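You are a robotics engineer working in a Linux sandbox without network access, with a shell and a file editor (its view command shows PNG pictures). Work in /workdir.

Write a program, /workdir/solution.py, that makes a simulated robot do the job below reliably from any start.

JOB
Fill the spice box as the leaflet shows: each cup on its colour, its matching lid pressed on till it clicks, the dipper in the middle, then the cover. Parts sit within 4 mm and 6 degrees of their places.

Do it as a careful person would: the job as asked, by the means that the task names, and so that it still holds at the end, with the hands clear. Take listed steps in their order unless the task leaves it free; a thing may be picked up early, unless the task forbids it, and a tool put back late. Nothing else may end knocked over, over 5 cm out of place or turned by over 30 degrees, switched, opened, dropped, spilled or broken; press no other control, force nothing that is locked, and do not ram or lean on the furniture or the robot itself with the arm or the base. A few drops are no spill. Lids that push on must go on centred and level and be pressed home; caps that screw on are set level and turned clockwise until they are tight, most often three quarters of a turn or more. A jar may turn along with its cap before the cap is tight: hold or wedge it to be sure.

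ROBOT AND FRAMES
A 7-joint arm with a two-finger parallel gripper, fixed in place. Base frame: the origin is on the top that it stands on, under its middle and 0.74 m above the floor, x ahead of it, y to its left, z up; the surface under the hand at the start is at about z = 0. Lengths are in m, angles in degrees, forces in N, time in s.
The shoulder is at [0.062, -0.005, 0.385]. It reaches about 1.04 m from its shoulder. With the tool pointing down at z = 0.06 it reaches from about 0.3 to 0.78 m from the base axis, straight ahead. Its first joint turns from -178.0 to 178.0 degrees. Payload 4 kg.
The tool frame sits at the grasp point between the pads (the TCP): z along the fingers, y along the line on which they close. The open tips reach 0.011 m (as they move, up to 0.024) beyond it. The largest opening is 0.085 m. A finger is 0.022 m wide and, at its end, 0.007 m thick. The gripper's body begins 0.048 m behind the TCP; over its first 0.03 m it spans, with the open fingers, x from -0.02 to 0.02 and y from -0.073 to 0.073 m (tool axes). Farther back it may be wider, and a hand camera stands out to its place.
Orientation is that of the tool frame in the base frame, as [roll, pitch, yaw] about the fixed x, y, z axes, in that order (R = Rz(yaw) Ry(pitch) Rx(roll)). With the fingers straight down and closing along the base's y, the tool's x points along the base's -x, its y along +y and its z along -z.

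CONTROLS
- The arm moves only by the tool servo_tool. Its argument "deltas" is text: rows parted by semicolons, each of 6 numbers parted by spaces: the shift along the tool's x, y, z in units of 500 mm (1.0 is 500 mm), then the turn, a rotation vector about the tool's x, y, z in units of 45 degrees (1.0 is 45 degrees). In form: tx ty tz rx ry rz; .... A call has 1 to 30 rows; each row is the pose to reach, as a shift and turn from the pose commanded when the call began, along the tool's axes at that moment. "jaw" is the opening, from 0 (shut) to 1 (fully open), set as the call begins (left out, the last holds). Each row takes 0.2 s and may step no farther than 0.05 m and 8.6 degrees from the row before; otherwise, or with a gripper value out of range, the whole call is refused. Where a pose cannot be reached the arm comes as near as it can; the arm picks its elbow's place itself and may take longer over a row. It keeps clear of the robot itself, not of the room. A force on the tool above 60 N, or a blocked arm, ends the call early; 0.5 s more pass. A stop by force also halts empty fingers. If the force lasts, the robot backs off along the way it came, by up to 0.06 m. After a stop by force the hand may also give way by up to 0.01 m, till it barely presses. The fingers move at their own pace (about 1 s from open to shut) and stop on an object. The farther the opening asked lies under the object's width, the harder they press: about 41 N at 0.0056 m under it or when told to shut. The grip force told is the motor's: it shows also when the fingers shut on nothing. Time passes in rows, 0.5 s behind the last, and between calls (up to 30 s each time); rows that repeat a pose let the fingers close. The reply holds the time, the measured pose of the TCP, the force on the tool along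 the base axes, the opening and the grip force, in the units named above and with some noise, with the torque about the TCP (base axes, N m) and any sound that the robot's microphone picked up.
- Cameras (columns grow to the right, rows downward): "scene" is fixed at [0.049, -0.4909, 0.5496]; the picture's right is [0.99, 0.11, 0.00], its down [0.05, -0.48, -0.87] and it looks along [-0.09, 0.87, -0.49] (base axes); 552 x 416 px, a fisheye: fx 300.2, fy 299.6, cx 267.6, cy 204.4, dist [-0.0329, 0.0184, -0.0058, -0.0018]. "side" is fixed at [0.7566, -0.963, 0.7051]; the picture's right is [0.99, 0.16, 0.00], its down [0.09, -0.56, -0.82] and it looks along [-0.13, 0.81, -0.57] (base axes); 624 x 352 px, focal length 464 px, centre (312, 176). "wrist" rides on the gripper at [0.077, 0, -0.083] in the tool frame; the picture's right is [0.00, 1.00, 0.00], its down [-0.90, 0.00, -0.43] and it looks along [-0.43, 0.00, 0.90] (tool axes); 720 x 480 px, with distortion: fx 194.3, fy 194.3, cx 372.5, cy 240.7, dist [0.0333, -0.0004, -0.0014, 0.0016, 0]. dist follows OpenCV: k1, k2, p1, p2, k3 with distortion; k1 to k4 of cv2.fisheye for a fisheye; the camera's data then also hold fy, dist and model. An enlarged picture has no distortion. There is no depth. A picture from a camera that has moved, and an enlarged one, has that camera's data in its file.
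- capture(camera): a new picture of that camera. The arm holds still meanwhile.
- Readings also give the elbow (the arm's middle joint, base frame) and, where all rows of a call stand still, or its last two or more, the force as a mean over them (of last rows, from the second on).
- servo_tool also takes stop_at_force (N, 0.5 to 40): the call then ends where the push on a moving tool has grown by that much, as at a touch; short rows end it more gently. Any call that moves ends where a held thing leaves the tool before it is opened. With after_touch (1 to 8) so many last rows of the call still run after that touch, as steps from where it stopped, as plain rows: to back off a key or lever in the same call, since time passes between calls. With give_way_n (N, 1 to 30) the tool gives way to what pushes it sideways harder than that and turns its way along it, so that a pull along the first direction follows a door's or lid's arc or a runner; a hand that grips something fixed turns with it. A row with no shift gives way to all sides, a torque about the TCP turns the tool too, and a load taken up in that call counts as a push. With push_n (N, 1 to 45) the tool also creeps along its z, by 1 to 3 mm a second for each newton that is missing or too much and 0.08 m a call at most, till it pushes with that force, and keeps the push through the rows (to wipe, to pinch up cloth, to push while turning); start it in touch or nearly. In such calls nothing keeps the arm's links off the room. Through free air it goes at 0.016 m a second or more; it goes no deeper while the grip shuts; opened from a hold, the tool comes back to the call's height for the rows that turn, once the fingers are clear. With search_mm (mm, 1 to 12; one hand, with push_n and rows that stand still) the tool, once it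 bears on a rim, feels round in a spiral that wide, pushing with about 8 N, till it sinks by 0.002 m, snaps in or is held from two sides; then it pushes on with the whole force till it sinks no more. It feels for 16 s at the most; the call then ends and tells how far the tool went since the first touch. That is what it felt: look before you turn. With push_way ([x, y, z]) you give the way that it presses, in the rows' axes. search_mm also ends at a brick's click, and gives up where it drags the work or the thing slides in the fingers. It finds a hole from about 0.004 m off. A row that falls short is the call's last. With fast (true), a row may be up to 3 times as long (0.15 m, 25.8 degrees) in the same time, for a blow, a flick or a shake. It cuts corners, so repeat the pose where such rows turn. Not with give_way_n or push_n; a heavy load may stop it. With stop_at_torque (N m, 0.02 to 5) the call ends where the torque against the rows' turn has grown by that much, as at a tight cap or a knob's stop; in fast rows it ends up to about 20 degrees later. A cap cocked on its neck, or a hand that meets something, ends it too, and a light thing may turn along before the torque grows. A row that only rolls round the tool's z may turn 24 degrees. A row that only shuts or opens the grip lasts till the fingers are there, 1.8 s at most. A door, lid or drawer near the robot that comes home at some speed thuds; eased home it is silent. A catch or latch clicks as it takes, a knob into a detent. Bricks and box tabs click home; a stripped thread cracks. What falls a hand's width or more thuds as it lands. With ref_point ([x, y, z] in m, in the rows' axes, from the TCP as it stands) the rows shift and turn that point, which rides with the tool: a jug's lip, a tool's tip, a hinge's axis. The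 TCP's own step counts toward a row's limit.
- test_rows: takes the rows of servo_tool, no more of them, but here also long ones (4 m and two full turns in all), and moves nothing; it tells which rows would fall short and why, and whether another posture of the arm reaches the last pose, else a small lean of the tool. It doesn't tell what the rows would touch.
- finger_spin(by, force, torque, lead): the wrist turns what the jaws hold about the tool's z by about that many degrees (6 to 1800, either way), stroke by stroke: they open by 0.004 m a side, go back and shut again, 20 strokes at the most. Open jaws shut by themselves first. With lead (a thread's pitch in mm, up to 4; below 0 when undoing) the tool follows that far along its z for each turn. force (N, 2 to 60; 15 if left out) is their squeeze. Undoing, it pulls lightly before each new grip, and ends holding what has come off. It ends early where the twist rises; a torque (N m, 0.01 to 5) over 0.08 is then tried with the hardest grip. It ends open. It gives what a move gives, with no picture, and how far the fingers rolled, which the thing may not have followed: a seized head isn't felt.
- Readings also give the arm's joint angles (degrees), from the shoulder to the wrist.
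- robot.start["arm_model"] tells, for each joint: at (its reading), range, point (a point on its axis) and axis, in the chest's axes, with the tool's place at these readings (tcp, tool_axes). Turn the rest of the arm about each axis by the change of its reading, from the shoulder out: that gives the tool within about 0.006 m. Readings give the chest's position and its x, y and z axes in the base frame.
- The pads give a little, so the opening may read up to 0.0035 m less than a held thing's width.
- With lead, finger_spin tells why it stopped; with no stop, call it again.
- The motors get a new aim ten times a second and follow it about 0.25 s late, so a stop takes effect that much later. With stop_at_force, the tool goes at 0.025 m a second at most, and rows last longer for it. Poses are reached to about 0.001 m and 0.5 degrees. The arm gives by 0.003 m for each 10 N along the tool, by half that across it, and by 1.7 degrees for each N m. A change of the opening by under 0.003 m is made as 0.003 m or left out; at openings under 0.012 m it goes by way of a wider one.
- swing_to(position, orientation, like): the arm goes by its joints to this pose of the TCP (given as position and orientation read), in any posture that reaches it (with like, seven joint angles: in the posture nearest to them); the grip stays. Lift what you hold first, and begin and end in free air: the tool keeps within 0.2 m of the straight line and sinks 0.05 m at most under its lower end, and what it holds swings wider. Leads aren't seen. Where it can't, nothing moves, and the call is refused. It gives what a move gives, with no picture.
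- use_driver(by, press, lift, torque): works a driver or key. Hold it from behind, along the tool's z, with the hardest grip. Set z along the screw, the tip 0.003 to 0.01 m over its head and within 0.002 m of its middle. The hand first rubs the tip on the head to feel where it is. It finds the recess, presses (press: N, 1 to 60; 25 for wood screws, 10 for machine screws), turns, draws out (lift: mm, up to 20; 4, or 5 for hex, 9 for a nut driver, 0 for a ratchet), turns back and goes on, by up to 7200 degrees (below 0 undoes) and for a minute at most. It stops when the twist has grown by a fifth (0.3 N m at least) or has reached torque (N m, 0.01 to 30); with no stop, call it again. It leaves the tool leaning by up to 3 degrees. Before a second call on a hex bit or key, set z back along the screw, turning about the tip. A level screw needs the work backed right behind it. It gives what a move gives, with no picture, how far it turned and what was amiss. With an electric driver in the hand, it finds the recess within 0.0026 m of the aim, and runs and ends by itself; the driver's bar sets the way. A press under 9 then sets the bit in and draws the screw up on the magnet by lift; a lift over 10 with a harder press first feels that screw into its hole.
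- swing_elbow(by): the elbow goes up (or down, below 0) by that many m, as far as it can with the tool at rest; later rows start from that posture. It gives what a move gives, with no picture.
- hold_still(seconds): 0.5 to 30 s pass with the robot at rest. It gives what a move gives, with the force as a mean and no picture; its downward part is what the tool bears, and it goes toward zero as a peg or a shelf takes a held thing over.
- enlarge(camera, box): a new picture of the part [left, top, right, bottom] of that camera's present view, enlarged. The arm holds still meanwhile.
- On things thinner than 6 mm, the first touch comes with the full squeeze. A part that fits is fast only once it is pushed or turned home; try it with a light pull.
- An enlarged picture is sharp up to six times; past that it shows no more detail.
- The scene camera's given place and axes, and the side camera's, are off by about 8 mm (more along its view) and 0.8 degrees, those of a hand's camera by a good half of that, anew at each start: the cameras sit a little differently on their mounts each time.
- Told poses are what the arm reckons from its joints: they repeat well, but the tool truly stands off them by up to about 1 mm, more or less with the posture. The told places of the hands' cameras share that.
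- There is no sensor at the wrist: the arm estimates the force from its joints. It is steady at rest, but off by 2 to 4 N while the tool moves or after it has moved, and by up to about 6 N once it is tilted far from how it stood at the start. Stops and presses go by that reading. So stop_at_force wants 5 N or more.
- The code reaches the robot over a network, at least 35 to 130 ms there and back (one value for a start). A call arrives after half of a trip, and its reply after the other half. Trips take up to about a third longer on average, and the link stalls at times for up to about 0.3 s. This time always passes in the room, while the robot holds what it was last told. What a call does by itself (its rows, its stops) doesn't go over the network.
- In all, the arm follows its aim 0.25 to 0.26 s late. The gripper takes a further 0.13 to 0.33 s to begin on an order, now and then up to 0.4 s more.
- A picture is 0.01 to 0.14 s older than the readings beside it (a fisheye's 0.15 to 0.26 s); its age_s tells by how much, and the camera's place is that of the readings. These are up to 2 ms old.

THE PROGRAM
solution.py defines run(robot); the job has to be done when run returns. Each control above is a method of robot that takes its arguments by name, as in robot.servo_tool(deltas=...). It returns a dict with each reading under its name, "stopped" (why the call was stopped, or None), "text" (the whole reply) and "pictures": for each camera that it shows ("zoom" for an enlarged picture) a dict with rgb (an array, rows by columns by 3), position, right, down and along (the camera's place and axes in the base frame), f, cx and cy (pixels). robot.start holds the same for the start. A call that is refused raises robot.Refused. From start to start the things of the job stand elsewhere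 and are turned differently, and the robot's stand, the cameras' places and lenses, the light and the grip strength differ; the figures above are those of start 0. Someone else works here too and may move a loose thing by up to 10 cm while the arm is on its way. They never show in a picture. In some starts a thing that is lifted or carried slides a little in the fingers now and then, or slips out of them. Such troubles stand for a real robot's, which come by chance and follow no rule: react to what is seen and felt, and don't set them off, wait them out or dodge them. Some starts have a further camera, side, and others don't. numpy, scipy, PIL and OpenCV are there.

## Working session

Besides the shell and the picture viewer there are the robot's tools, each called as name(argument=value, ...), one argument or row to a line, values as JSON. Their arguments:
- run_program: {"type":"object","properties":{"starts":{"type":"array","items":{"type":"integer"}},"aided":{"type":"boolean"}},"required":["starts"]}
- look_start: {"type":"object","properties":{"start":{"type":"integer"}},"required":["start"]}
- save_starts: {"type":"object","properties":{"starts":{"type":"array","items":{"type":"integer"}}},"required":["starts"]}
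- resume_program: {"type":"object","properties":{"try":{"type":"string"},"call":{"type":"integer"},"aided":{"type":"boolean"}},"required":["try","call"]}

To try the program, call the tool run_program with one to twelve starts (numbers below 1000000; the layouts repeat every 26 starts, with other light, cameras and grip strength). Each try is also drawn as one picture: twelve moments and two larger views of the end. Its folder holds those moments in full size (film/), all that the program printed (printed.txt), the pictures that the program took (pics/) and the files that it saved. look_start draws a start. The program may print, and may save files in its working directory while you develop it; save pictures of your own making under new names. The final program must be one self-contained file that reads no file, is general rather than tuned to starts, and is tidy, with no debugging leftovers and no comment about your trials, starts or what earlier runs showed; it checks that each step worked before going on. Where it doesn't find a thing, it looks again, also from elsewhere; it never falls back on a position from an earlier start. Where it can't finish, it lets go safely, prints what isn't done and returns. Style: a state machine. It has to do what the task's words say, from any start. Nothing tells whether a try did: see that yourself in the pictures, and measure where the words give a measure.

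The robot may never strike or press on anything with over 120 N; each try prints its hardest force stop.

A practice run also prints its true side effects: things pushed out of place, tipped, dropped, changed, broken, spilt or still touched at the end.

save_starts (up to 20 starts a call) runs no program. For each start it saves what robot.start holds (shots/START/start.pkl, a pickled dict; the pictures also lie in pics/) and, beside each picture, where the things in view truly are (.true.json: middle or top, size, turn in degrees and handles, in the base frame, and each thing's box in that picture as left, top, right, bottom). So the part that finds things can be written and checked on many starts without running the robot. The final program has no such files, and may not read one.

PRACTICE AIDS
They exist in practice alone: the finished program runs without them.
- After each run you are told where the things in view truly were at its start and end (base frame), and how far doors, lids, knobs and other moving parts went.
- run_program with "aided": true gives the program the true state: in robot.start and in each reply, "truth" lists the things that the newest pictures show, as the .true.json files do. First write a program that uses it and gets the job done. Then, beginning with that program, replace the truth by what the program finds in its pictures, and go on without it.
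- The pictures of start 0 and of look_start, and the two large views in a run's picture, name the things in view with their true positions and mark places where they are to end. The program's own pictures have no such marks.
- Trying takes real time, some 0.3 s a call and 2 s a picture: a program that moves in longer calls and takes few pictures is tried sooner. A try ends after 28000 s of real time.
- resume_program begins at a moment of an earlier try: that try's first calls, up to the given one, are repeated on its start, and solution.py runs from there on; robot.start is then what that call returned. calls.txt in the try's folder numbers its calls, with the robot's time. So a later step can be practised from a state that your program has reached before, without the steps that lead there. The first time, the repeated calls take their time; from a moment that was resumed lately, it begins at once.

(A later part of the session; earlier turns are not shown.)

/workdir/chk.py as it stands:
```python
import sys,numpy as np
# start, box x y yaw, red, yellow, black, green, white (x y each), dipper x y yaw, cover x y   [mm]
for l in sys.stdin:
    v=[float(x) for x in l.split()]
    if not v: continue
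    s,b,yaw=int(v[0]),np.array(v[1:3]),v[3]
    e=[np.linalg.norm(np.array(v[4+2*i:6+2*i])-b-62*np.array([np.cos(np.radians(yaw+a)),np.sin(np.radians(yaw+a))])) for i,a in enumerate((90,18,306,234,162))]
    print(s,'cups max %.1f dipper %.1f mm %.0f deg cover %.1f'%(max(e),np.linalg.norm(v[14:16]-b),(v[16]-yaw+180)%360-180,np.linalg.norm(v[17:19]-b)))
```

run_program(
  starts=[1047,1048,1049,1050,1051,1052,1053,1054,1055,1056,1057,1058],
)

```text
start 1047: the program ran to its end; ended at 494 s after 221 calls; force stops 0; side effects: none; picture: runs/039_start1047/film.png
truly, at the start (base frame, m): spice box middle [0.387, -0.037, 0.024], turned -134.0 degrees; chilli cup middle [0.76, 0.107, 0.027], turned 112.0 degrees; turmeric cup middle [0.491, 0.097, 0.033], turned -145.0 degrees; pepper cup middle [0.567, -0.003, 0.033], turned -131.0 degrees; cardamom cup middle [0.821, 0.183, 0.028], turned -175.0 degrees; salt cup middle [0.632, 0.082, 0.033], turned 46.0 degrees; brass dipper middle [0.666, 0.307, 0.042], turned -23.0 degrees; spice box cover middle [0.208, -0.219, 0.062], turned 46.0 degrees; red knobbed lid middle [0.501, 0.211, 0.025], turned 46.0 degrees; yellow knobbed lid middle [0.627, 0.209, 0.025], turned 46.0 degrees; black knobbed lid middle [0.534, 0.303, 0.025], turned 135.0 degrees; green knobbed lid middle [0.566, 0.147, 0.025], turned 46.0 degrees; white knobbed lid middle [0.44, 0.149, 0.025], turned 46.0 degrees; spice box leaflet middle [0.596, -0.206, 0.133], turned -135.0 degrees; pale work board middle [0.418, -0.005, 0.006], turned -134.0 degrees; light switch rocker middle [0.887, -0.081, 0.553], turned to 7.0 degrees (shut -7.0, open 7.0)
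truly, at the end (base frame, m): spice box middle [0.387, -0.037, 0.024], turned -134.0 degrees; chilli cup middle [0.432, -0.081, 0.045], turned 94.0 degrees; turmeric cup middle [0.36, -0.093, 0.045], turned -175.0 degrees; pepper cup middle [0.326, -0.028, 0.045], turned -175.0 degrees; cardamom cup middle [0.377, 0.024, 0.045], turned 129.0 degrees; salt cup middle [0.442, -0.008, 0.045], turned 61.0 degrees; brass dipper middle [0.387, -0.037, 0.054], turned -133.0 degrees; spice box cover middle [0.387, -0.037, 0.074], turned 89.0 degrees; red knobbed lid middle [0.432, -0.081, 0.072], turned 1.0 degrees; yellow knobbed lid middle [0.36, -0.093, 0.072], turned 17.0 degrees; black knobbed lid middle [0.326, -0.028, 0.072], turned 88.0 degrees; green knobbed lid middle [0.377, 0.024, 0.072], turned 28.0 degrees; white knobbed lid middle [0.442, -0.008, 0.072], turned 31.0 degrees; pale work board middle [0.418, -0.005, 0.006], turned -134.0 degrees; spice box leaflet middle [0.596, -0.206, 0.133], turned -135.0 degrees
truly, parts that move: light switch rocker turns from -7 (shut) to 7 (open) degrees: 7 at the start, 7 to 7 on the way, 7 at the end; door lever turns from 0 (shut) to 40 (open) degrees: -0 at the start, -0 to -0 on the way, -0 at the end
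The spice box is filled and covered.

start 1048: the program ran to its end; ended at 544 s after 238 calls; force stops 0; side effects: none; picture: runs/039_start1048/film.png
truly, at the start (base frame, m): spice box middle [0.306, -0.008, 0.024], turned -138.0 degrees; chilli cup middle [0.647, 0.129, 0.033], turned 76.0 degrees; turmeric cup middle [0.475, 0.052, 0.033], turned 45.0 degrees; pepper cup middle [0.541, -0.012, 0.033], turned 45.0 degrees; cardamom cup middle [0.78, 0.123, 0.021], turned 126.0 degrees; salt cup middle [0.602, 0.05, 0.033], turned 45.0 degrees; brass dipper middle [0.623, 0.222, 0.042], turned 168.0 degrees; spice box cover middle [0.155, -0.322, 0.062], turned 47.0 degrees; red knobbed lid middle [0.471, 0.179, 0.025], turned 45.0 degrees; yellow knobbed lid middle [0.611, 0.34, 0.025], turned 116.0 degrees; black knobbed lid middle [0.424, 0.251, 0.013], turned -83.0 degrees; green knobbed lid middle [0.536, 0.114, 0.025], turned 45.0 degrees; white knobbed lid middle [0.41, 0.117, 0.025], turned 45.0 degrees; pale work board middle [0.387, -0.037, 0.006], turned -135.0 degrees
truly, at the end (base frame, m): spice box middle [0.306, -0.008, 0.024], turned -138.0 degrees; chilli cup middle [0.348, -0.055, 0.045], turned 56.0 degrees; turmeric cup middle [0.275, -0.062, 0.045], turned 38.0 degrees; pepper cup middle [0.246, 0.005, 0.045], turned 7.0 degrees; cardamom cup middle [0.3, 0.052, 0.045], turned 0.0 degrees; salt cup middle [0.363, 0.016, 0.045], turned 57.0 degrees; brass dipper middle [0.306, -0.009, 0.054], turned -141.0 degrees; spice box cover middle [0.306, -0.009, 0.074], turned 118.0 degrees; red knobbed lid middle [0.348, -0.055, 0.072], turned 12.0 degrees; yellow knobbed lid middle [0.275, -0.062, 0.072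], turned 113.0 degrees; black knobbed lid middle [0.246, 0.005, 0.072], turned -130.0 degrees; green knobbed lid middle [0.3, 0.052, 0.072], turned 42.0 degrees; white knobbed lid middle [0.363, 0.016, 0.072], turned 28.0 degrees; pale work board middle [0.387, -0.037, 0.006], turned -135.0 degrees; spice box leaflet middle [0.577, -0.223, 0.133], turned -137.0 degrees
truly, parts that move: light switch rocker turns from -7 (shut) to 7 (open) degrees: 7 at the start, 7 to 7 on the way, 7 at the end; door lever turns from 0 (shut) to 40 (open) degrees: -0 at the start, -0 to -0 on the way, -0 at the end
yellow cup: it is not where it was
The spice box is filled and covered.

start 1049: the program ran to its end; ended at 497 s after 223 calls; force stops 0; side effects: none; picture: runs/039_start1049/film.png
truly, at the start (base frame, m): spice box middle [0.277, -0.334, 0.024], turned 88.0 degrees; chilli cup middle [0.784, -0.348, 0.021], turned -88.0 degrees; turmeric cup middle [0.453, -0.302, 0.033], turned 0.0 degrees; pepper cup middle [0.471, -0.391, 0.033], turned 11.0 degrees; cardamom cup middle [0.646, -0.48, 0.021], turned -29.0 degrees; salt cup middle [0.575, -0.386, 0.033], turned 8.0 degrees; brass dipper middle [0.75, -0.202, 0.042], turned 90.0 degrees; spice box cover middle [0.028, -0.302, 0.062], turned 0.0 degrees; red knobbed lid middle [0.498, -0.196, 0.025], turned 121.0 degrees; yellow knobbed lid middle [0.628, -0.273, 0.025], turned -89.0 degrees; black knobbed lid middle [0.637, -0.174, 0.025], turned -93.0 degrees; green knobbed lid middle [0.549, -0.295, 0.025], turned -65.0 degrees; white knobbed lid middle [0.403, -0.149, 0.021], turned 97.0 degrees; pale work board middle [0.328, -0.302, 0.006], turned 180.0 degrees
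truly, at the end (base frame, m): spice box middle [0.277, -0.334, 0.024], turned 89.0 degrees; chilli cup middle [0.215, -0.332, 0.045], turned -169.0 degrees; turmeric cup middle [0.259, -0.275, 0.045], turned -7.0 degrees; pepper cup middle [0.329, -0.3, 0.045], turned 2.0 degrees; cardamom cup middle [0.326, -0.372, 0.045], turned -17.0 degrees; salt cup middle [0.256, -0.393, 0.045], turned -9.0 degrees; brass dipper middle [0.277, -0.334, 0.054], turned 86.0 degrees; spice box cover middle [0.278, -0.335, 0.074], turned 29.0 degrees; red knobbed lid middle [0.215, -0.332, 0.072], turned 75.0 degrees; yellow knobbed lid middle [0.259, -0.275, 0.072], turned -120.0 degrees; black knobbed lid middle [0.329, -0.3, 0.072], turned -124.0 degrees; green knobbed lid middle [0.326, -0.372, 0.072], turned -82.0 degrees; white knobbed lid middle [0.256, -0.393, 0.072], turned 53.0 degrees; pale work board middle [0.328, -0.302, 0.006], turned -180.0 degrees; spice box leaflet middle [0.327, -0.58, 0.133], turned -179.0 degrees
truly, parts that move: light switch rocker turns from -7 (shut) to 7 (open) degrees: 7 at the start, 7 to 7 on the way, 7 at the end
The spice box is filled and covered.

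start 1050: the program ran to its end; ended at 639 s after 282 calls; force stops 0; side effects: none; picture: runs/039_start1050/film.png
truly, at the start (base frame, m): spice box middle [0.285, 0.191, 0.024], turned -91.0 degrees; chilli cup middle [0.463, 0.622, 0.021], turned 39.0 degrees; turmeric cup middle [0.3, 0.351, 0.033], turned -38.0 degrees; pepper cup middle [0.38, 0.36, 0.033], turned 89.0 degrees; cardamom cup middle [0.347, 0.643, 0.033], turned -77.0 degrees; salt cup middle [0.399, 0.491, 0.033], turned 145.0 degrees; brass dipper middle [0.23, 0.721, 0.015], turned 89.0 degrees; spice box cover middle [0.283, -0.151, 0.062], turned -47.0 degrees; red knobbed lid middle [0.197, 0.449, 0.025], turned 89.0 degrees; yellow knobbed lid middle [0.293, 0.56, 0.025], turned -71.0 degrees; black knobbed lid middle [0.137, 0.567, 0.021], turned 125.0 degrees; green knobbed lid middle [0.319, 0.448, 0.025], turned 80.0 degrees; white knobbed lid middle [0.152, 0.372, 0.025], turned 161.0 degrees; pale work board middle [0.286, 0.236, 0.006], turned -91.0 degrees; spice box leaflet middle [0.57, 0.25, 0.133], turned -87.0 degrees
truly, at the end (base frame, m): spice box middle [0.286, 0.191, 0.024], turned -91.0 degrees; chilli cup middle [0.347, 0.191, 0.045], turned 17.0 degrees; turmeric cup middle [0.304, 0.133, 0.045], turned -64.0 degrees; pepper cup middle [0.234, 0.155, 0.045], turned 59.0 degrees; cardamom cup middle [0.237, 0.228, 0.045], turned -92.0 degrees; salt cup middle [0.306, 0.25, 0.045], turned 154.0 degrees; brass dipper middle [0.285, 0.191, 0.054], turned -91.0 degrees; spice box cover middle [0.285, 0.191, 0.074], turned 28.0 degrees; red knobbed lid middle [0.347, 0.191, 0.072], turned 58.0 degrees; yellow knobbed lid middle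 [0.304, 0.133, 0.072], turned -115.0 degrees; black knobbed lid middle [0.234, 0.155, 0.072], turned 38.0 degrees; green knobbed lid middle [0.237, 0.228, 0.072], turned 79.0 degrees; white knobbed lid middle [0.306, 0.25, 0.072], turned 130.0 degrees; pale work board middle [0.286, 0.236, 0.006], turned -91.0 degrees; spice box leaflet middle [0.57, 0.25, 0.133], turned -87.0 degrees
truly, parts that move: light switch rocker turns from -7 (shut) to 7 (open) degrees: 7 at the start, 7 to 7 on the way, 7 at the end; door lever turns from 0 (shut) to 40 (open) degrees: -0 at the start, -0 to -0 on the way, -0 at the end
black lid: the jaws did not shut on it as they should
black lid: it is not where it was
The spice box is filled and covered.

start 1051: the program ran to its end; ended at 489 s after 223 calls; force stops 0; side effects: none; picture: runs/039_start1051/film.png
truly, at the start (base frame, m): spice box middle [0.378, -0.049, 0.024], turned -135.0 degrees; chilli cup middle [0.804, 0.143, 0.021], turned -78.0 degrees; turmeric cup middle [0.499, 0.052, 0.033], turned 114.0 degrees; pepper cup middle [0.564, 0.006, 0.033], turned 45.0 degrees; cardamom cup middle [0.772, 0.228, 0.033], turned 160.0 degrees; salt cup middle [0.625, 0.068, 0.033], turned 45.0 degrees; brass dipper middle [0.692, 0.22, 0.042], turned 34.0 degrees; spice box cover middle [0.198, -0.229, 0.062], turned 45.0 degrees; red knobbed lid middle [0.503, 0.206, 0.025], turned -143.0 degrees; yellow knobbed lid middle [0.656, 0.333, 0.025], turned -65.0 degrees; black knobbed lid middle [0.421, 0.25, 0.013], turned -135.0 degrees; green knobbed lid middle [0.56, 0.133, 0.025], turned 45.0 degrees; white knobbed lid middle [0.433, 0.136, 0.025], turned 45.0 degrees; pale work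 board middle [0.41, -0.017, 0.006], turned -135.0 degrees; spice box leaflet middle [0.589, -0.208, 0.133], turned -137.0 degrees; light switch rocker middle [0.887, -0.081, 0.553], turned to 7.0 degrees (shut -7.0, open 7.0)
truly, at the end (base frame, m): spice box middle [0.379, -0.049, 0.024], turned -135.0 degrees; chilli cup middle [0.423, -0.093, 0.045], turned -114.0 degrees; turmeric cup middle [0.351, -0.105, 0.045], turned 84.0 degrees; pepper cup middle [0.317, -0.039, 0.045], turned 11.0 degrees; cardamom cup middle [0.369, 0.014, 0.045], turned 144.0 degrees; salt cup middle [0.434, -0.021, 0.045], turned 60.0 degrees; brass dipper middle [0.378, -0.049, 0.054], turned -135.0 degrees; spice box cover middle [0.379, -0.049, 0.074], turned 90.0 degrees; red knobbed lid middle [0.423, -0.093, 0.072], turned 172.0 degrees; yellow knobbed lid middle [0.351, -0.105, 0.072], turned -114.0 degrees; black knobbed lid middle [0.317, -0.039, 0.072], turned -180.0 degrees; green knobbed lid middle [0.369, 0.014, 0.072], turned 27.0 degrees; white knobbed lid middle [0.434, -0.021, 0.072], turned 30.0 degrees; pale work board middle [0.41, -0.017, 0.006], turned -135.0 degrees; spice box leaflet middle [0.589, -0.208, 0.133], turned -137.0 degrees
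truly, parts that move: light switch rocker turns from -7 (shut) to 7 (open) degrees: 7 at the start, 7 to 7 on the way, 7 at the end
The spice box is filled and covered.

start 1052: the program ran to its end; ended at 485 s after 218 calls; force stops 0; side effects: none; picture: runs/039_start1052/film.png
truly, at the start (base frame, m): spice box middle [0.404, -0.023, 0.024], turned -135.0 degrees; chilli cup middle [0.854, 0.158, 0.021], turned -160.0 degrees; turmeric cup middle [0.525, 0.097, 0.033], turned 45.0 degrees; pepper cup middle [0.615, 0.067, 0.033], turned 176.0 degrees; cardamom cup middle [0.797, 0.239, 0.033], turned -10.0 degrees; salt cup middle [0.681, 0.119, 0.033], turned 73.0 degrees; brass dipper middle [0.712, 0.313, 0.042], turned 59.0 degrees; spice box cover middle [0.224, -0.203, 0.062], turned 45.0 degrees; red knobbed lid middle [0.523, 0.263, 0.025], turned 38.0 degrees; yellow knobbed lid middle [0.637, 0.235, 0.025], turned 111.0 degrees; black knobbed lid middle [0.598, 0.341, 0.025], turned -36.0 degrees; green knobbed lid middle [0.586, 0.159, 0.025], turned 45.0 degrees; white knobbed lid middle [0.46, 0.162, 0.025], turned 45.0 degrees; spice box leaflet middle [0.681, -0.116, 0.133], turned -136.0 degrees; pale work board middle [0.436, 0.009, 0.006], turned -135.0 degrees; orange t-shirt middle [0.338, -0.482, 0.036], its own corners (two of the hem, then the upper outer ends) [[0.398, -0.535, 0.005], [0.341, -0.489, 0.005], [0.373, -0.377, 0.005], [0.323, -0.575, 0.005]], the middle of its top edge [0.295, -0.406, 0.009], 20% lying open
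truly, at the end (base frame, m): spice box middle [0.405, -0.023, 0.024], turned -135.0 degrees; chilli cup middle [0.45, -0.067, 0.045], turned -178.0 degrees; turmeric cup middle [0.377, -0.079, 0.045], turned 23.0 degrees; pepper cup middle [0.343, -0.013, 0.045], turned 153.0 degrees; cardamom cup middle [0.394, 0.038, 0.045], turned -58.0 degrees; salt cup middle [0.46, 0.004, 0.045], turned 72.0 degrees; brass dipper middle [0.405, -0.024, 0.054], turned -136.0 degrees; spice box cover middle [0.405, -0.023, 0.074], turned 89.0 degrees; red knobbed lid middle [0.45, -0.067, 0.072], turned -7.0 degrees; yellow knobbed lid middle [0.377, -0.079, 0.072], turned 81.0 degrees; black knobbed lid middle [0.343, -0.013, 0.072], turned -67.0 degrees; green knobbed lid middle [0.394, 0.038, 0.072], turned 40.0 degrees; white knobbed lid middle [0.46, 0.004, 0.072], turned 29.0 degrees; pale work board middle [0.436, 0.009, 0.006], turned -135.0 degrees; spice box leaflet middle [0.681, -0.116, 0.133], turned -136.0 degrees
truly, parts that move: light switch rocker turns from -7 (shut) to 7 (open) degrees: 7 at the start, 7 to 7 on the way, 7 at the end; door lever turns from 0 (shut) to 40 (open) degrees: -0 at the start, -0 to -0 on the way, -0 at the end
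The spice box is filled and covered.

start 1053: the program ran to its end; ended at 487 s after 222 calls; force stops 0; side effects: none; picture: runs/039_start1053/film.png
truly, at the start (base frame, m): spice box middle [0.378, -0.049, 0.024], turned -135.0 degrees; chilli cup middle [0.713, 0.049, 0.021], turned 120.0 degrees; turmeric cup middle [0.499, 0.071, 0.033], turned 45.0 degrees; pepper cup middle [0.564, 0.006, 0.033], turned 45.0 degrees; cardamom cup middle [0.817, 0.235, 0.021], turned -14.0 degrees; salt cup middle [0.625, 0.068, 0.033], turned 45.0 degrees; brass dipper middle [0.755, 0.285, 0.03], turned 63.0 degrees; spice box cover middle [0.198, -0.229, 0.062], turned 45.0 degrees; red knobbed lid middle [0.495, 0.198, 0.025], turned 45.0 degrees; yellow knobbed lid middle [0.668, 0.214, 0.025], turned -94.0 degrees; black knobbed lid middle [0.522, 0.315, 0.02], turned -22.0 degrees; green knobbed lid middle [0.56, 0.133, 0.025], turned 45.0 degrees; white knobbed lid middle [0.453, 0.131, 0.025], turned -41.0 degrees
truly, at the end (base frame, m): spice box middle [0.379, -0.049, 0.024], turned -135.0 degrees; chilli cup middle [0.422, -0.093, 0.045], turned 90.0 degrees; turmeric cup middle [0.351, -0.104, 0.045], turned 15.0 degrees; pepper cup middle [0.318, -0.04, 0.045], turned 9.0 degrees; cardamom cup middle [0.368, 0.011, 0.045], turned -106.0 degrees; salt cup middle [0.433, -0.021, 0.045], turned 44.0 degrees; brass dipper middle [0.379, -0.049, 0.054], turned -136.0 degrees; spice box cover middle [0.378, -0.05, 0.074], turned 89.0 degrees; red knobbed lid middle [0.422, -0.093, 0.072], turned 15.0 degrees; yellow knobbed lid middle [0.351, -0.104, 0.072], turned -139.0 degrees; black knobbed lid middle [0.318, -0.04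, 0.072], turned -77.0 degrees; green knobbed lid middle [0.368, 0.011, 0.072], turned 30.0 degrees; white knobbed lid middle [0.433, -0.021, 0.072], turned -56.0 degrees; pale work board middle [0.41, -0.017, 0.006], turned -135.0 degrees; spice box leaflet middle [0.602, -0.208, 0.133], turned -135.0 degrees
truly, parts that move: light switch rocker turns from -7 (shut) to 7 (open) degrees: 7 at the start, 7 to 7 on the way, 7 at the end; door lever turns from 0 (shut) to 40 (open) degrees: -0 at the start, -0 to -0 on the way, -0 at the end
The spice box is filled and covered.

start 1054: the program ran to its end; ended at 745 s after 307 calls; force stops 0; side effects: none; picture: runs/039_start1054/film.png
truly, at the start (base frame, m): spice box middle [0.286, 0.196, 0.024], turned -91.0 degrees; chilli cup middle [0.49, 0.603, 0.021], turned -85.0 degrees; turmeric cup middle [0.289, 0.366, 0.033], turned 89.0 degrees; pepper cup middle [0.381, 0.364, 0.033], turned 89.0 degrees; cardamom cup middle [0.458, 0.515, 0.021], turned -25.0 degrees; salt cup middle [0.383, 0.451, 0.033], turned 89.0 degrees; brass dipper middle [0.327, 0.685, 0.03], turned 106.0 degrees; spice box cover middle [0.281, -0.059, 0.062], turned 89.0 degrees; red knobbed lid middle [0.199, 0.455, 0.025], turned 89.0 degrees; yellow knobbed lid middle [0.209, 0.666, 0.025], turned -45.0 degrees; black knobbed lid middle [0.12, 0.469, 0.013], turned -7.0 degrees; green knobbed lid middle [0.275, 0.445, 0.025], turned -92.0 degrees; white knobbed lid middle [0.143, 0.361, 0.023], turned 35.0 degrees; spice box leaflet middle [0.572, 0.199, 0.133], turned -93.0 degrees; pale work board middle [0.287, 0.241, 0.006], turned -91.0 degrees; light switch rocker middle [0.684, 0.52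, 0.553], turned to 7.0 degrees (shut -7.0, open 7.0)
truly, at the end (base frame, m): spice box middle [0.286, 0.196, 0.024], turned -91.0 degrees; chilli cup middle [0.347, 0.196, 0.045], turned -102.0 degrees; turmeric cup middle [0.304, 0.137, 0.045], turned 68.0 degrees; pepper cup middle [0.235, 0.161, 0.045], turned 60.0 degrees; cardamom cup middle [0.237, 0.233, 0.045], turned -22.0 degrees; salt cup middle [0.306, 0.254, 0.045], turned 88.0 degrees; brass dipper middle [0.286, 0.197, 0.054], turned -90.0 degrees; spice box cover middle [0.285, 0.196, 0.074], turned 148.0 degrees; red knobbed lid middle [0.347, 0.196, 0.072], turned 42.0 degrees; yellow knobbed lid middle [0.304, 0.137, 0.072], turned -91.0 degrees; black knobbed lid middle [0.235, 0.161, 0.072], turned -62.0 degrees; green knobbed lid middle [0.237, 0.233, 0.072], turned -93.0 degrees; white knobbed lid middle [0.306, 0.254, 0.072], turned 22.0 degrees; pale work board middle [0.287, 0.241, 0.006], turned -91.0 degrees; spice box leaflet middle [0.572, 0.199, 0.133], turned -93.0 degrees
truly, parts that move: light switch rocker turns from -7 (shut) to 7 (open) degrees: 7 at the start, 7 to 7 on the way, 7 at the end
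yellow cup: the arm was stopped on its way (stopped in row 5: the held thing left the tool; the commanded pose is now the measured one)
yellow cup: the arm was stopped on its way (stopped in row 11: the held thing left the tool; the commanded pose is now the measured one)
black lid: the arm was stopped on its way (stopped in row 9: the held thing left the tool; the commanded pose is now the measured one)
The spice box is filled and covered.

start 1055: the program ran to its end; ended at 616 s after 281 calls; force stops 0; side effects: none; picture: runs/039_start1055/film.png
truly, at the start (base frame, m): spice box middle [0.283, 0.199, 0.024], turned -92.0 degrees; chilli cup middle [0.482, 0.621, 0.021], turned 64.0 degrees; turmeric cup middle [0.294, 0.352, 0.033], turned -175.0 degrees; pepper cup middle [0.363, 0.349, 0.033], turned -81.0 degrees; cardamom cup middle [0.343, 0.654, 0.033], turned 180.0 degrees; salt cup middle [0.39, 0.447, 0.033], turned 52.0 degrees; brass dipper middle [0.252, 0.731, 0.008], turned 21.0 degrees; spice box cover middle [0.276, -0.055, 0.062], turned 88.0 degrees; red knobbed lid middle [0.198, 0.459, 0.025], turned 88.0 degrees; yellow knobbed lid middle [0.292, 0.543, 0.025], turned 88.0 degrees; black knobbed lid middle [0.12, 0.54, 0.013], turned -37.0 degrees; green knobbed lid middle [0.29, 0.456, 0.025], turned 88.0 degrees; white knobbed lid middle [0.196, 0.372, 0.025], turned 88.0 degrees; pale work board middle [0.284, 0.244, 0.006], turned -92.0 degrees; spice box leaflet middle [0.569, 0.239, 0.133], turned -92.0 degrees
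truly, at the end (base frame, m): spice box middle [0.283, 0.2, 0.024], turned -92.0 degrees; chilli cup middle [0.344, 0.199, 0.045], turned 31.0 degrees; turmeric cup middle [0.3, 0.141, 0.045], turned 168.0 degrees; pepper cup middle [0.232, 0.164, 0.045], turned -98.0 degrees; cardamom cup middle [0.235, 0.237, 0.045], turned 163.0 degrees; salt cup middle [0.304, 0.258, 0.045], turned 65.0 degrees; brass dipper middle [0.282, 0.2, 0.054], turned -93.0 degrees; spice box cover middle [0.282, 0.2, 0.074], turned 146.0 degrees; red knobbed lid middle [0.344, 0.199, 0.072], turned 56.0 degrees; yellow knobbed lid middle [0.3, 0.141, 0.072], turned 56.0 degrees; black knobbed lid middle [0.232, 0.164, 0.072], turned -83.0 degrees; green knobbed lid middle [0.235, 0.237, 0.072], turned 87.0 degrees; white knobbed lid middle [0.304, 0.258, 0.072], turned 57.0 degrees; pale work board middle [0.284, 0.244, 0.006], turned -92.0 degrees; spice box leaflet middle [0.569, 0.239, 0.133], turned -92.0 degrees
The spice box is filled and covered.

start 1056: the program ran to its end; ended at 495 s after 225 calls; force stops 0; side effects: none; picture: runs/039_start1056/film.png
truly, at the start (base frame, m): spice box middle [0.349, -0.066, 0.024], turned 57.0 degrees; chilli cup middle [0.826, 0.148, 0.021], turned 102.0 degrees; turmeric cup middle [0.527, 0.069, 0.033], turned -51.0 degrees; pepper cup middle [0.564, 0.006, 0.033], turned 45.0 degrees; cardamom cup middle [0.802, 0.243, 0.021], turned 112.0 degrees; salt cup middle [0.625, 0.068, 0.033], turned 45.0 degrees; brass dipper middle [0.711, 0.33, 0.03], turned -11.0 degrees; spice box cover middle [0.175, -0.293, 0.062], turned 128.0 degrees; red knobbed lid middle [0.495, 0.198, 0.025], turned 45.0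 degrees; yellow knobbed lid middle [0.622, 0.194, 0.025], turned 45.0 degrees; black knobbed lid middle [0.638, 0.3, 0.025], turned -141.0 degrees; green knobbed lid middle [0.56, 0.133, 0.025], turned 45.0 degrees; white knobbed lid middle [0.433, 0.136, 0.025], turned 45.0 degrees; spice box leaflet middle [0.644, -0.17, 0.133], turned -135.0 degrees; pale work board middle [0.41, -0.017, 0.006], turned -135.0 degrees; light switch rocker middle [0.887, -0.081, 0.553], turned to 7.0 degrees (shut -7.0, open 7.0)
truly, at the end (base frame, m): spice box middle [0.349, -0.067, 0.024], turned 57.0 degrees; chilli cup middle [0.299, -0.033, 0.045], turned -13.0 degrees; turmeric cup middle [0.366, -0.007, 0.045], turned -35.0 degrees; pepper cup middle [0.412, -0.063, 0.045], turned 15.0 degrees; cardamom cup middle [0.371, -0.123, 0.045], turned 103.0 degrees; salt cup middle [0.302, -0.106, 0.045], turned -18.0 degrees; brass dipper middle [0.35, -0.067, 0.054], turned 56.0 degrees; spice box cover middle [0.35, -0.067, 0.074], turned -175.0 degrees; red knobbed lid middle [0.299, -0.033, 0.072], turned 11.0 degrees; yellow knobbed lid middle [0.366, -0.007, 0.072], turned 27.0 degrees; black knobbed lid middle [0.412, -0.063, 0.072], turned -175.0 degrees; green knobbed lid middle [0.371, -0.123, 0.072], turned 12.0 degrees; white knobbed lid middle [0.302, -0.106, 0.072], turned -3.0 degrees; pale work board middle [0.41, -0.017, 0.006], turned -135.0 degrees; spice box leaflet middle [0.644, -0.17, 0.133], turned -135.0 degrees
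truly, parts that move: light switch rocker turns from -7 (shut) to 7 (open) degrees: 7 at the start, 7 to 7 on the way, 7 at the end; door lever turns from 0 (shut) to 40 (open) degrees: -0 at the start, -0 to -0 on the way, -0 at the end
The spice box is filled and covered.

start 1057: the program ran to its end; ended at 568 s after 249 calls; force stops 0; side effects: none; picture: runs/039_start1057/film.png
truly, at the start (base frame, m): spice box middle [0.366, -0.045, 0.024], turned 134.0 degrees; chilli cup middle [0.8, 0.243, 0.021], turned -133.0 degrees; turmeric cup middle [0.505, 0.048, 0.033], turned 27.0 degrees; pepper cup middle [0.564, 0.006, 0.033], turned 45.0 degrees; cardamom cup middle [0.793, 0.129, 0.021], turned 104.0 degrees; salt cup middle [0.643, 0.078, 0.033], turned 82.0 degrees; brass dipper middle [0.694, 0.24, 0.042], turned 75.0 degrees; spice box cover middle [0.198, -0.229, 0.062], turned 45.0 degrees; red knobbed lid middle [0.495, 0.198, 0.025], turned 45.0 degrees; yellow knobbed lid middle [0.622, 0.194, 0.025], turned 45.0 degrees; black knobbed lid middle [0.602, 0.34, 0.025], turned -142.0 degrees; green knobbed lid middle [0.56, 0.133, 0.025], turned 45.0 degrees; white knobbed lid middle [0.39, 0.174, 0.022], turned 105.0 degrees; spice box leaflet middle [0.598, -0.208, 0.133], turned -133.0 degrees; pale work board middle [0.41, -0.017, 0.006], turned -135.0 degrees
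truly, at the end (base frame, m): spice box middle [0.366, -0.045, 0.024], turned 134.0 degrees; chilli cup middle [0.321, -0.088, 0.045], turned -95.0 degrees; turmeric cup middle [0.312, -0.016, 0.045], turned 26.0 degrees; pepper cup middle [0.378, 0.017, 0.045], turned 30.0 degrees; cardamom cup middle [0.428, -0.038, 0.045], turned 90.0 degrees; salt cup middle [0.395, -0.1, 0.045], turned 54.0 degrees; brass dipper middle [0.367, -0.046, 0.054], turned 134.0 degrees; spice box cover middle [0.367, -0.045, 0.074], turned 86.0 degrees; red knobbed lid middle [0.321, -0.088, 0.072], turned -2.0 degrees; yellow knobbed lid middle [0.312, -0.016, 0.072], turned 28.0 degrees; black knobbed lid middle [0.378, 0.017, 0.072], turned -174.0 degrees; green knobbed lid middle [0.428, -0.038, 0.072], turned 29.0 degrees; white knobbed lid middle [0.395, -0.1, 0.072], turned 45.0 degrees; pale work board middle [0.41, -0.017, 0.006], turned -135.0 degrees; spice box leaflet middle [0.598, -0.208, 0.133], turned -133.0 degrees
truly, parts that move: light switch rocker turns from -7 (shut) to 7 (open) degrees: 7 at the start, 7 to 7 on the way, 7 at the end
white cup: it is not where it was
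dipper: the arm was stopped on its way (stopped in row 6: the held thing left the tool; the commanded pose is now the measured one)
The spice box is filled and covered.

start 1058: the program ran to its end; ended at 575 s after 260 calls; force stops 0; side effects: none; picture: runs/039_start1058/film.png
truly, at the start (base frame, m): spice box middle [0.386, 0.015, 0.024], turned -40.0 degrees; chilli cup middle [0.777, 0.126, 0.027], turned 97.0 degrees; turmeric cup middle [0.532, 0.108, 0.033], turned 46.0 degrees; pepper cup middle [0.598, 0.044, 0.033], turned 46.0 degrees; cardamom cup middle [0.839, 0.265, 0.027], turned -60.0 degrees; salt cup middle [0.658, 0.106, 0.033], turned 46.0 degrees; brass dipper middle [0.771, 0.379, 0.015], turned 57.0 degrees; spice box cover middle [0.234, -0.196, 0.062], turned 46.0 degrees; red knobbed lid middle [0.556, 0.264, 0.025], turned -169.0 degrees; yellow knobbed lid middle [0.711, 0.239, 0.025], turned 102.0 degrees; black knobbed lid middle [0.636, 0.369, 0.025], turned -156.0 degrees; green knobbed lid middle [0.593, 0.17, 0.025], turned 46.0 degrees; white knobbed lid middle [0.466, 0.173, 0.025], turned 46.0 degrees; pale work board middle [0.444, 0.019, 0.006], turned -134.0 degrees; spice box leaflet middle [0.61, -0.202, 0.133], turned -132.0 degrees
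truly, at the end (base frame, m): spice box middle [0.386, 0.015, 0.024], turned -40.0 degrees; chilli cup middle [0.426, 0.062, 0.045], turned 75.0 degrees; turmeric cup middle [0.444, -0.008, 0.045], turned 35.0 degrees; pepper cup middle [0.38, -0.046, 0.045], turned 31.0 degrees; cardamom cup middle [0.326, 0.0, 0.045], turned -15.0 degrees; salt cup middle [0.354, 0.068, 0.045], turned 51.0 degrees; brass dipper middle [0.386, 0.015, 0.054], turned -42.0 degrees; spice box cover middle [0.386, 0.015, 0.074], turned 95.0 degrees; red knobbed lid middle [0.426, 0.062, 0.072], turned 166.0 degrees; yellow knobbed lid middle [0.444, -0.008, 0.072], turned 77.0 degrees; black knobbed lid middle [0.38, -0.046, 0.072], turned 163.0 degrees; green knobbed lid middle [0.326, 0.0, 0.072], turned 36.0 degrees; white knobbed lid middle [0.354, 0.068, 0.072], turned 35.0 degrees; pale work board middle [0.444, 0.019, 0.006], turned -134.0 degrees; spice box leaflet middle [0.61, -0.202, 0.133], turned -132.0 degrees
truly, parts that move: light switch rocker turns from -7 (shut) to 7 (open) degrees: 7 at the start, 7 to 7 on the way, 7 at the end
The spice box is filled and covered.
```

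```bash
cd /workdir && python3 chk.py <<'EOF'
1047 387 -37 -134 432 -81 360 -93 326 -28 377 24 442 -8 387 -37 -133 387 -37
1048 306 -8 -138 348 -55 275 -62 246 5 300 52 363 16 306 -9 -141 306 -9
1049 277 -334 89 215 -332 259 -275 329 -300 326 -372 256 -393 277 -334 86 278 -335
1050 286 191 -91 347 191 304 133 234 155 237 228 306 250 285 191 -91 285 191
1051 379 -49 -135 423 -93 351 -105 317 -39 369 14 434 -21 378 -49 -135 379 -49
1052 405 -23 -135 450 -67 377 -79 343 -13 394 38 460 4 405 -24 -136 405 -23
1053 379 -49 -135 422 -93 351 -104 318 -40 368 11 433 -21 379 -49 -136 378 -50
1054 286 196 -91 347 196 304 137 235 161 237 233 306 254 286 197 -90 285 196
1055 283 200 -92 344 199 300 141 232 164 235 237 304 258 282 200 -93 282 200
1056 349 -67 57 299 -33 366 -7 412 -63 371 -123 302 -106 350 -67 56 350 -67
1057 366 -45 134 321 -88 312 -16 378 17 428 -38 395 -100 367 -46 134 367 -45
1058 386 15 -40 426 62 444 -8 380 -46 326 0 354 68 386 15 -42 386 15
EOF
```

```text
1047 cups max 1.0 dipper 0.0 mm 1 deg cover 0.0
1048 cups max 1.7 dipper 1.0 mm -3 deg cover 1.0
1049 cups max 2.0 dipper 0.0 mm -3 deg cover 1.4
1050 cups max 1.5 dipper 1.0 mm 0 deg cover 1.0
1051 cups max 1.8 dipper 1.0 mm 0 deg cover 0.0
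1052 cups max 1.3 dipper 1.0 mm -1 deg cover 0.0
1053 cups max 1.8 dipper 0.0 mm -1 deg cover 1.4
1054 cups max 1.5 dipper 1.0 mm 1 deg cover 1.0
1055 cups max 1.5 dipper 1.0 mm -1 deg cover 1.0
1056 cups max 2.0 dipper 1.0 mm -1 deg cover 1.0
1057 cups max 2.0 dipper 1.4 mm 0 deg cover 1.0
1058 cups max 1.9 dipper 0.0 mm -2 deg cover 0.0
```

View /workdir/runs/039_start1054/film.png

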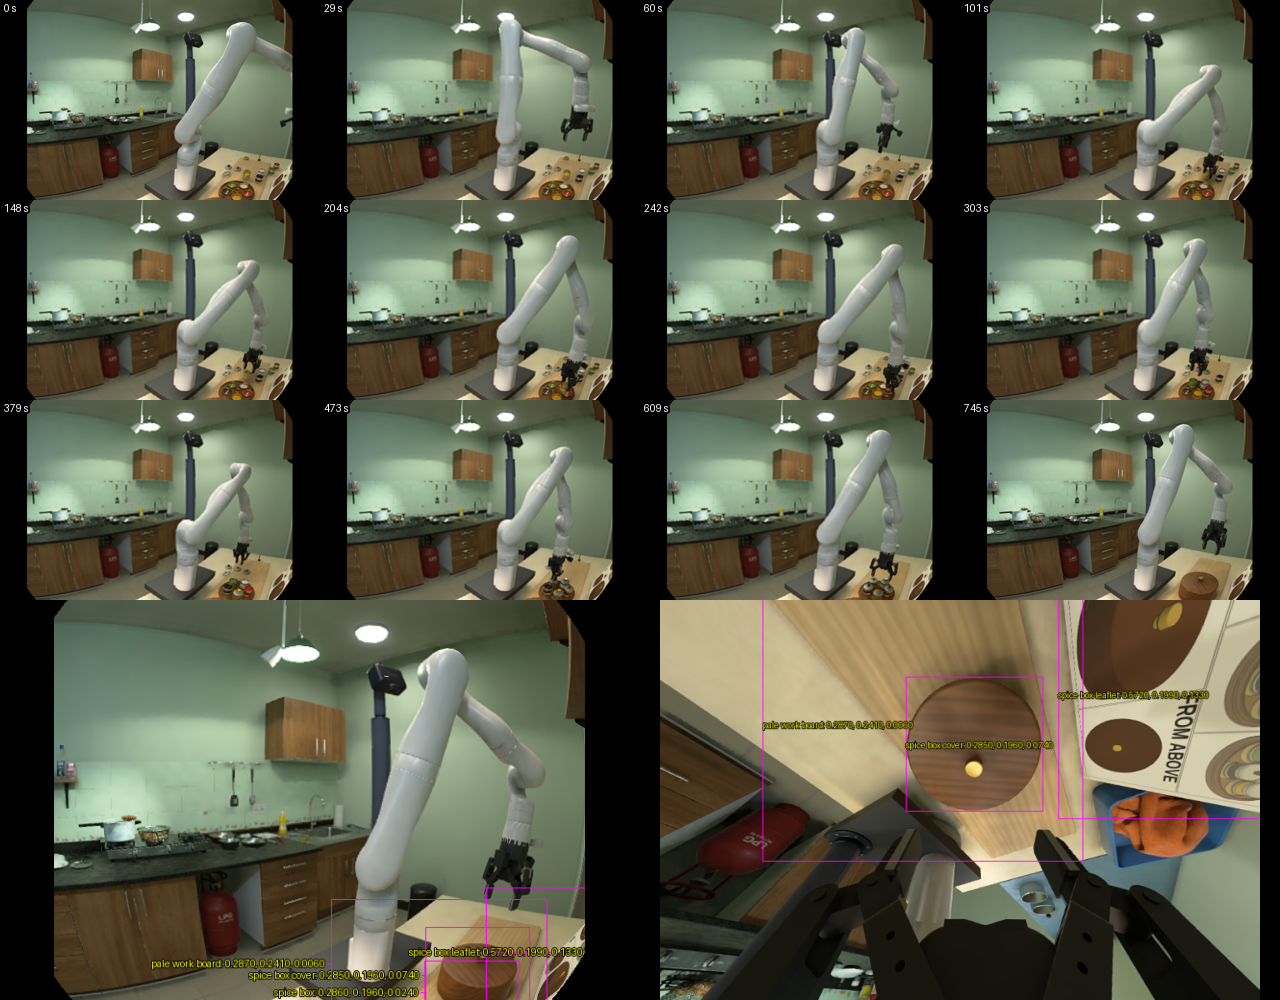

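```bash
cd /workdir && for d in runs/038_* runs/039_*; do cmp -s $d/solution.py solution.py || echo "DIFFERENT FILE $d"; grep -v '^The spice box is filled' $d/printed.txt | sed "s|^|${d#runs/}  |" | cut -c1-130; done; echo; grep -l '^The spice box is filled' runs/038_*/printed.txt runs/039_*/printed.txt | wc -l; cat runs/038_*/printed.txt runs/039_*/printed.txt | grep -c 'left the tool'; grep -nE 'open\(|truth|pickle|imwrite' solution.py
```

```text
038_start1026  green cup: the arm was stopped on its way (stopped in row 5: the held thing left the tool; the commanded pose is no
038_start1037  black lid: the arm was stopped on its way (stopped in row 11: the held thing left the tool; the commanded pose is n
038_start1044  black lid: the jaws did not shut on it as they should
038_start1044  black lid: it is not where it was
038_start1045  dipper: it does not sit as it should
038_start1046  green cup: the arm was stopped on its way (stopped in row 5: the held thing left the tool; the commanded pose is no
038_start1046  cover: the arm was stopped on its way (stopped in row 5: the held thing left the tool; the commanded pose is now th
039_start1048  yellow cup: it is not where it was
039_start1050  black lid: the jaws did not shut on it as they should
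039_start1050  black lid: it is not where it was
039_start1054  yellow cup: the arm was stopped on its way (stopped in row 5: the held thing left the tool; the commanded pose is n
039_start1054  yellow cup: the arm was stopped on its way (stopped in row 11: the held thing left the tool; the commanded pose is 
039_start1054  black lid: the arm was stopped on its way (stopped in row 9: the held thing left the tool; the commanded pose is no
039_start1057  white cup: it is not where it was
039_start1057  dipper: the arm was stopped on its way (stopped in row 6: the held thing left the tool; the commanded pose is now t

24
8
```

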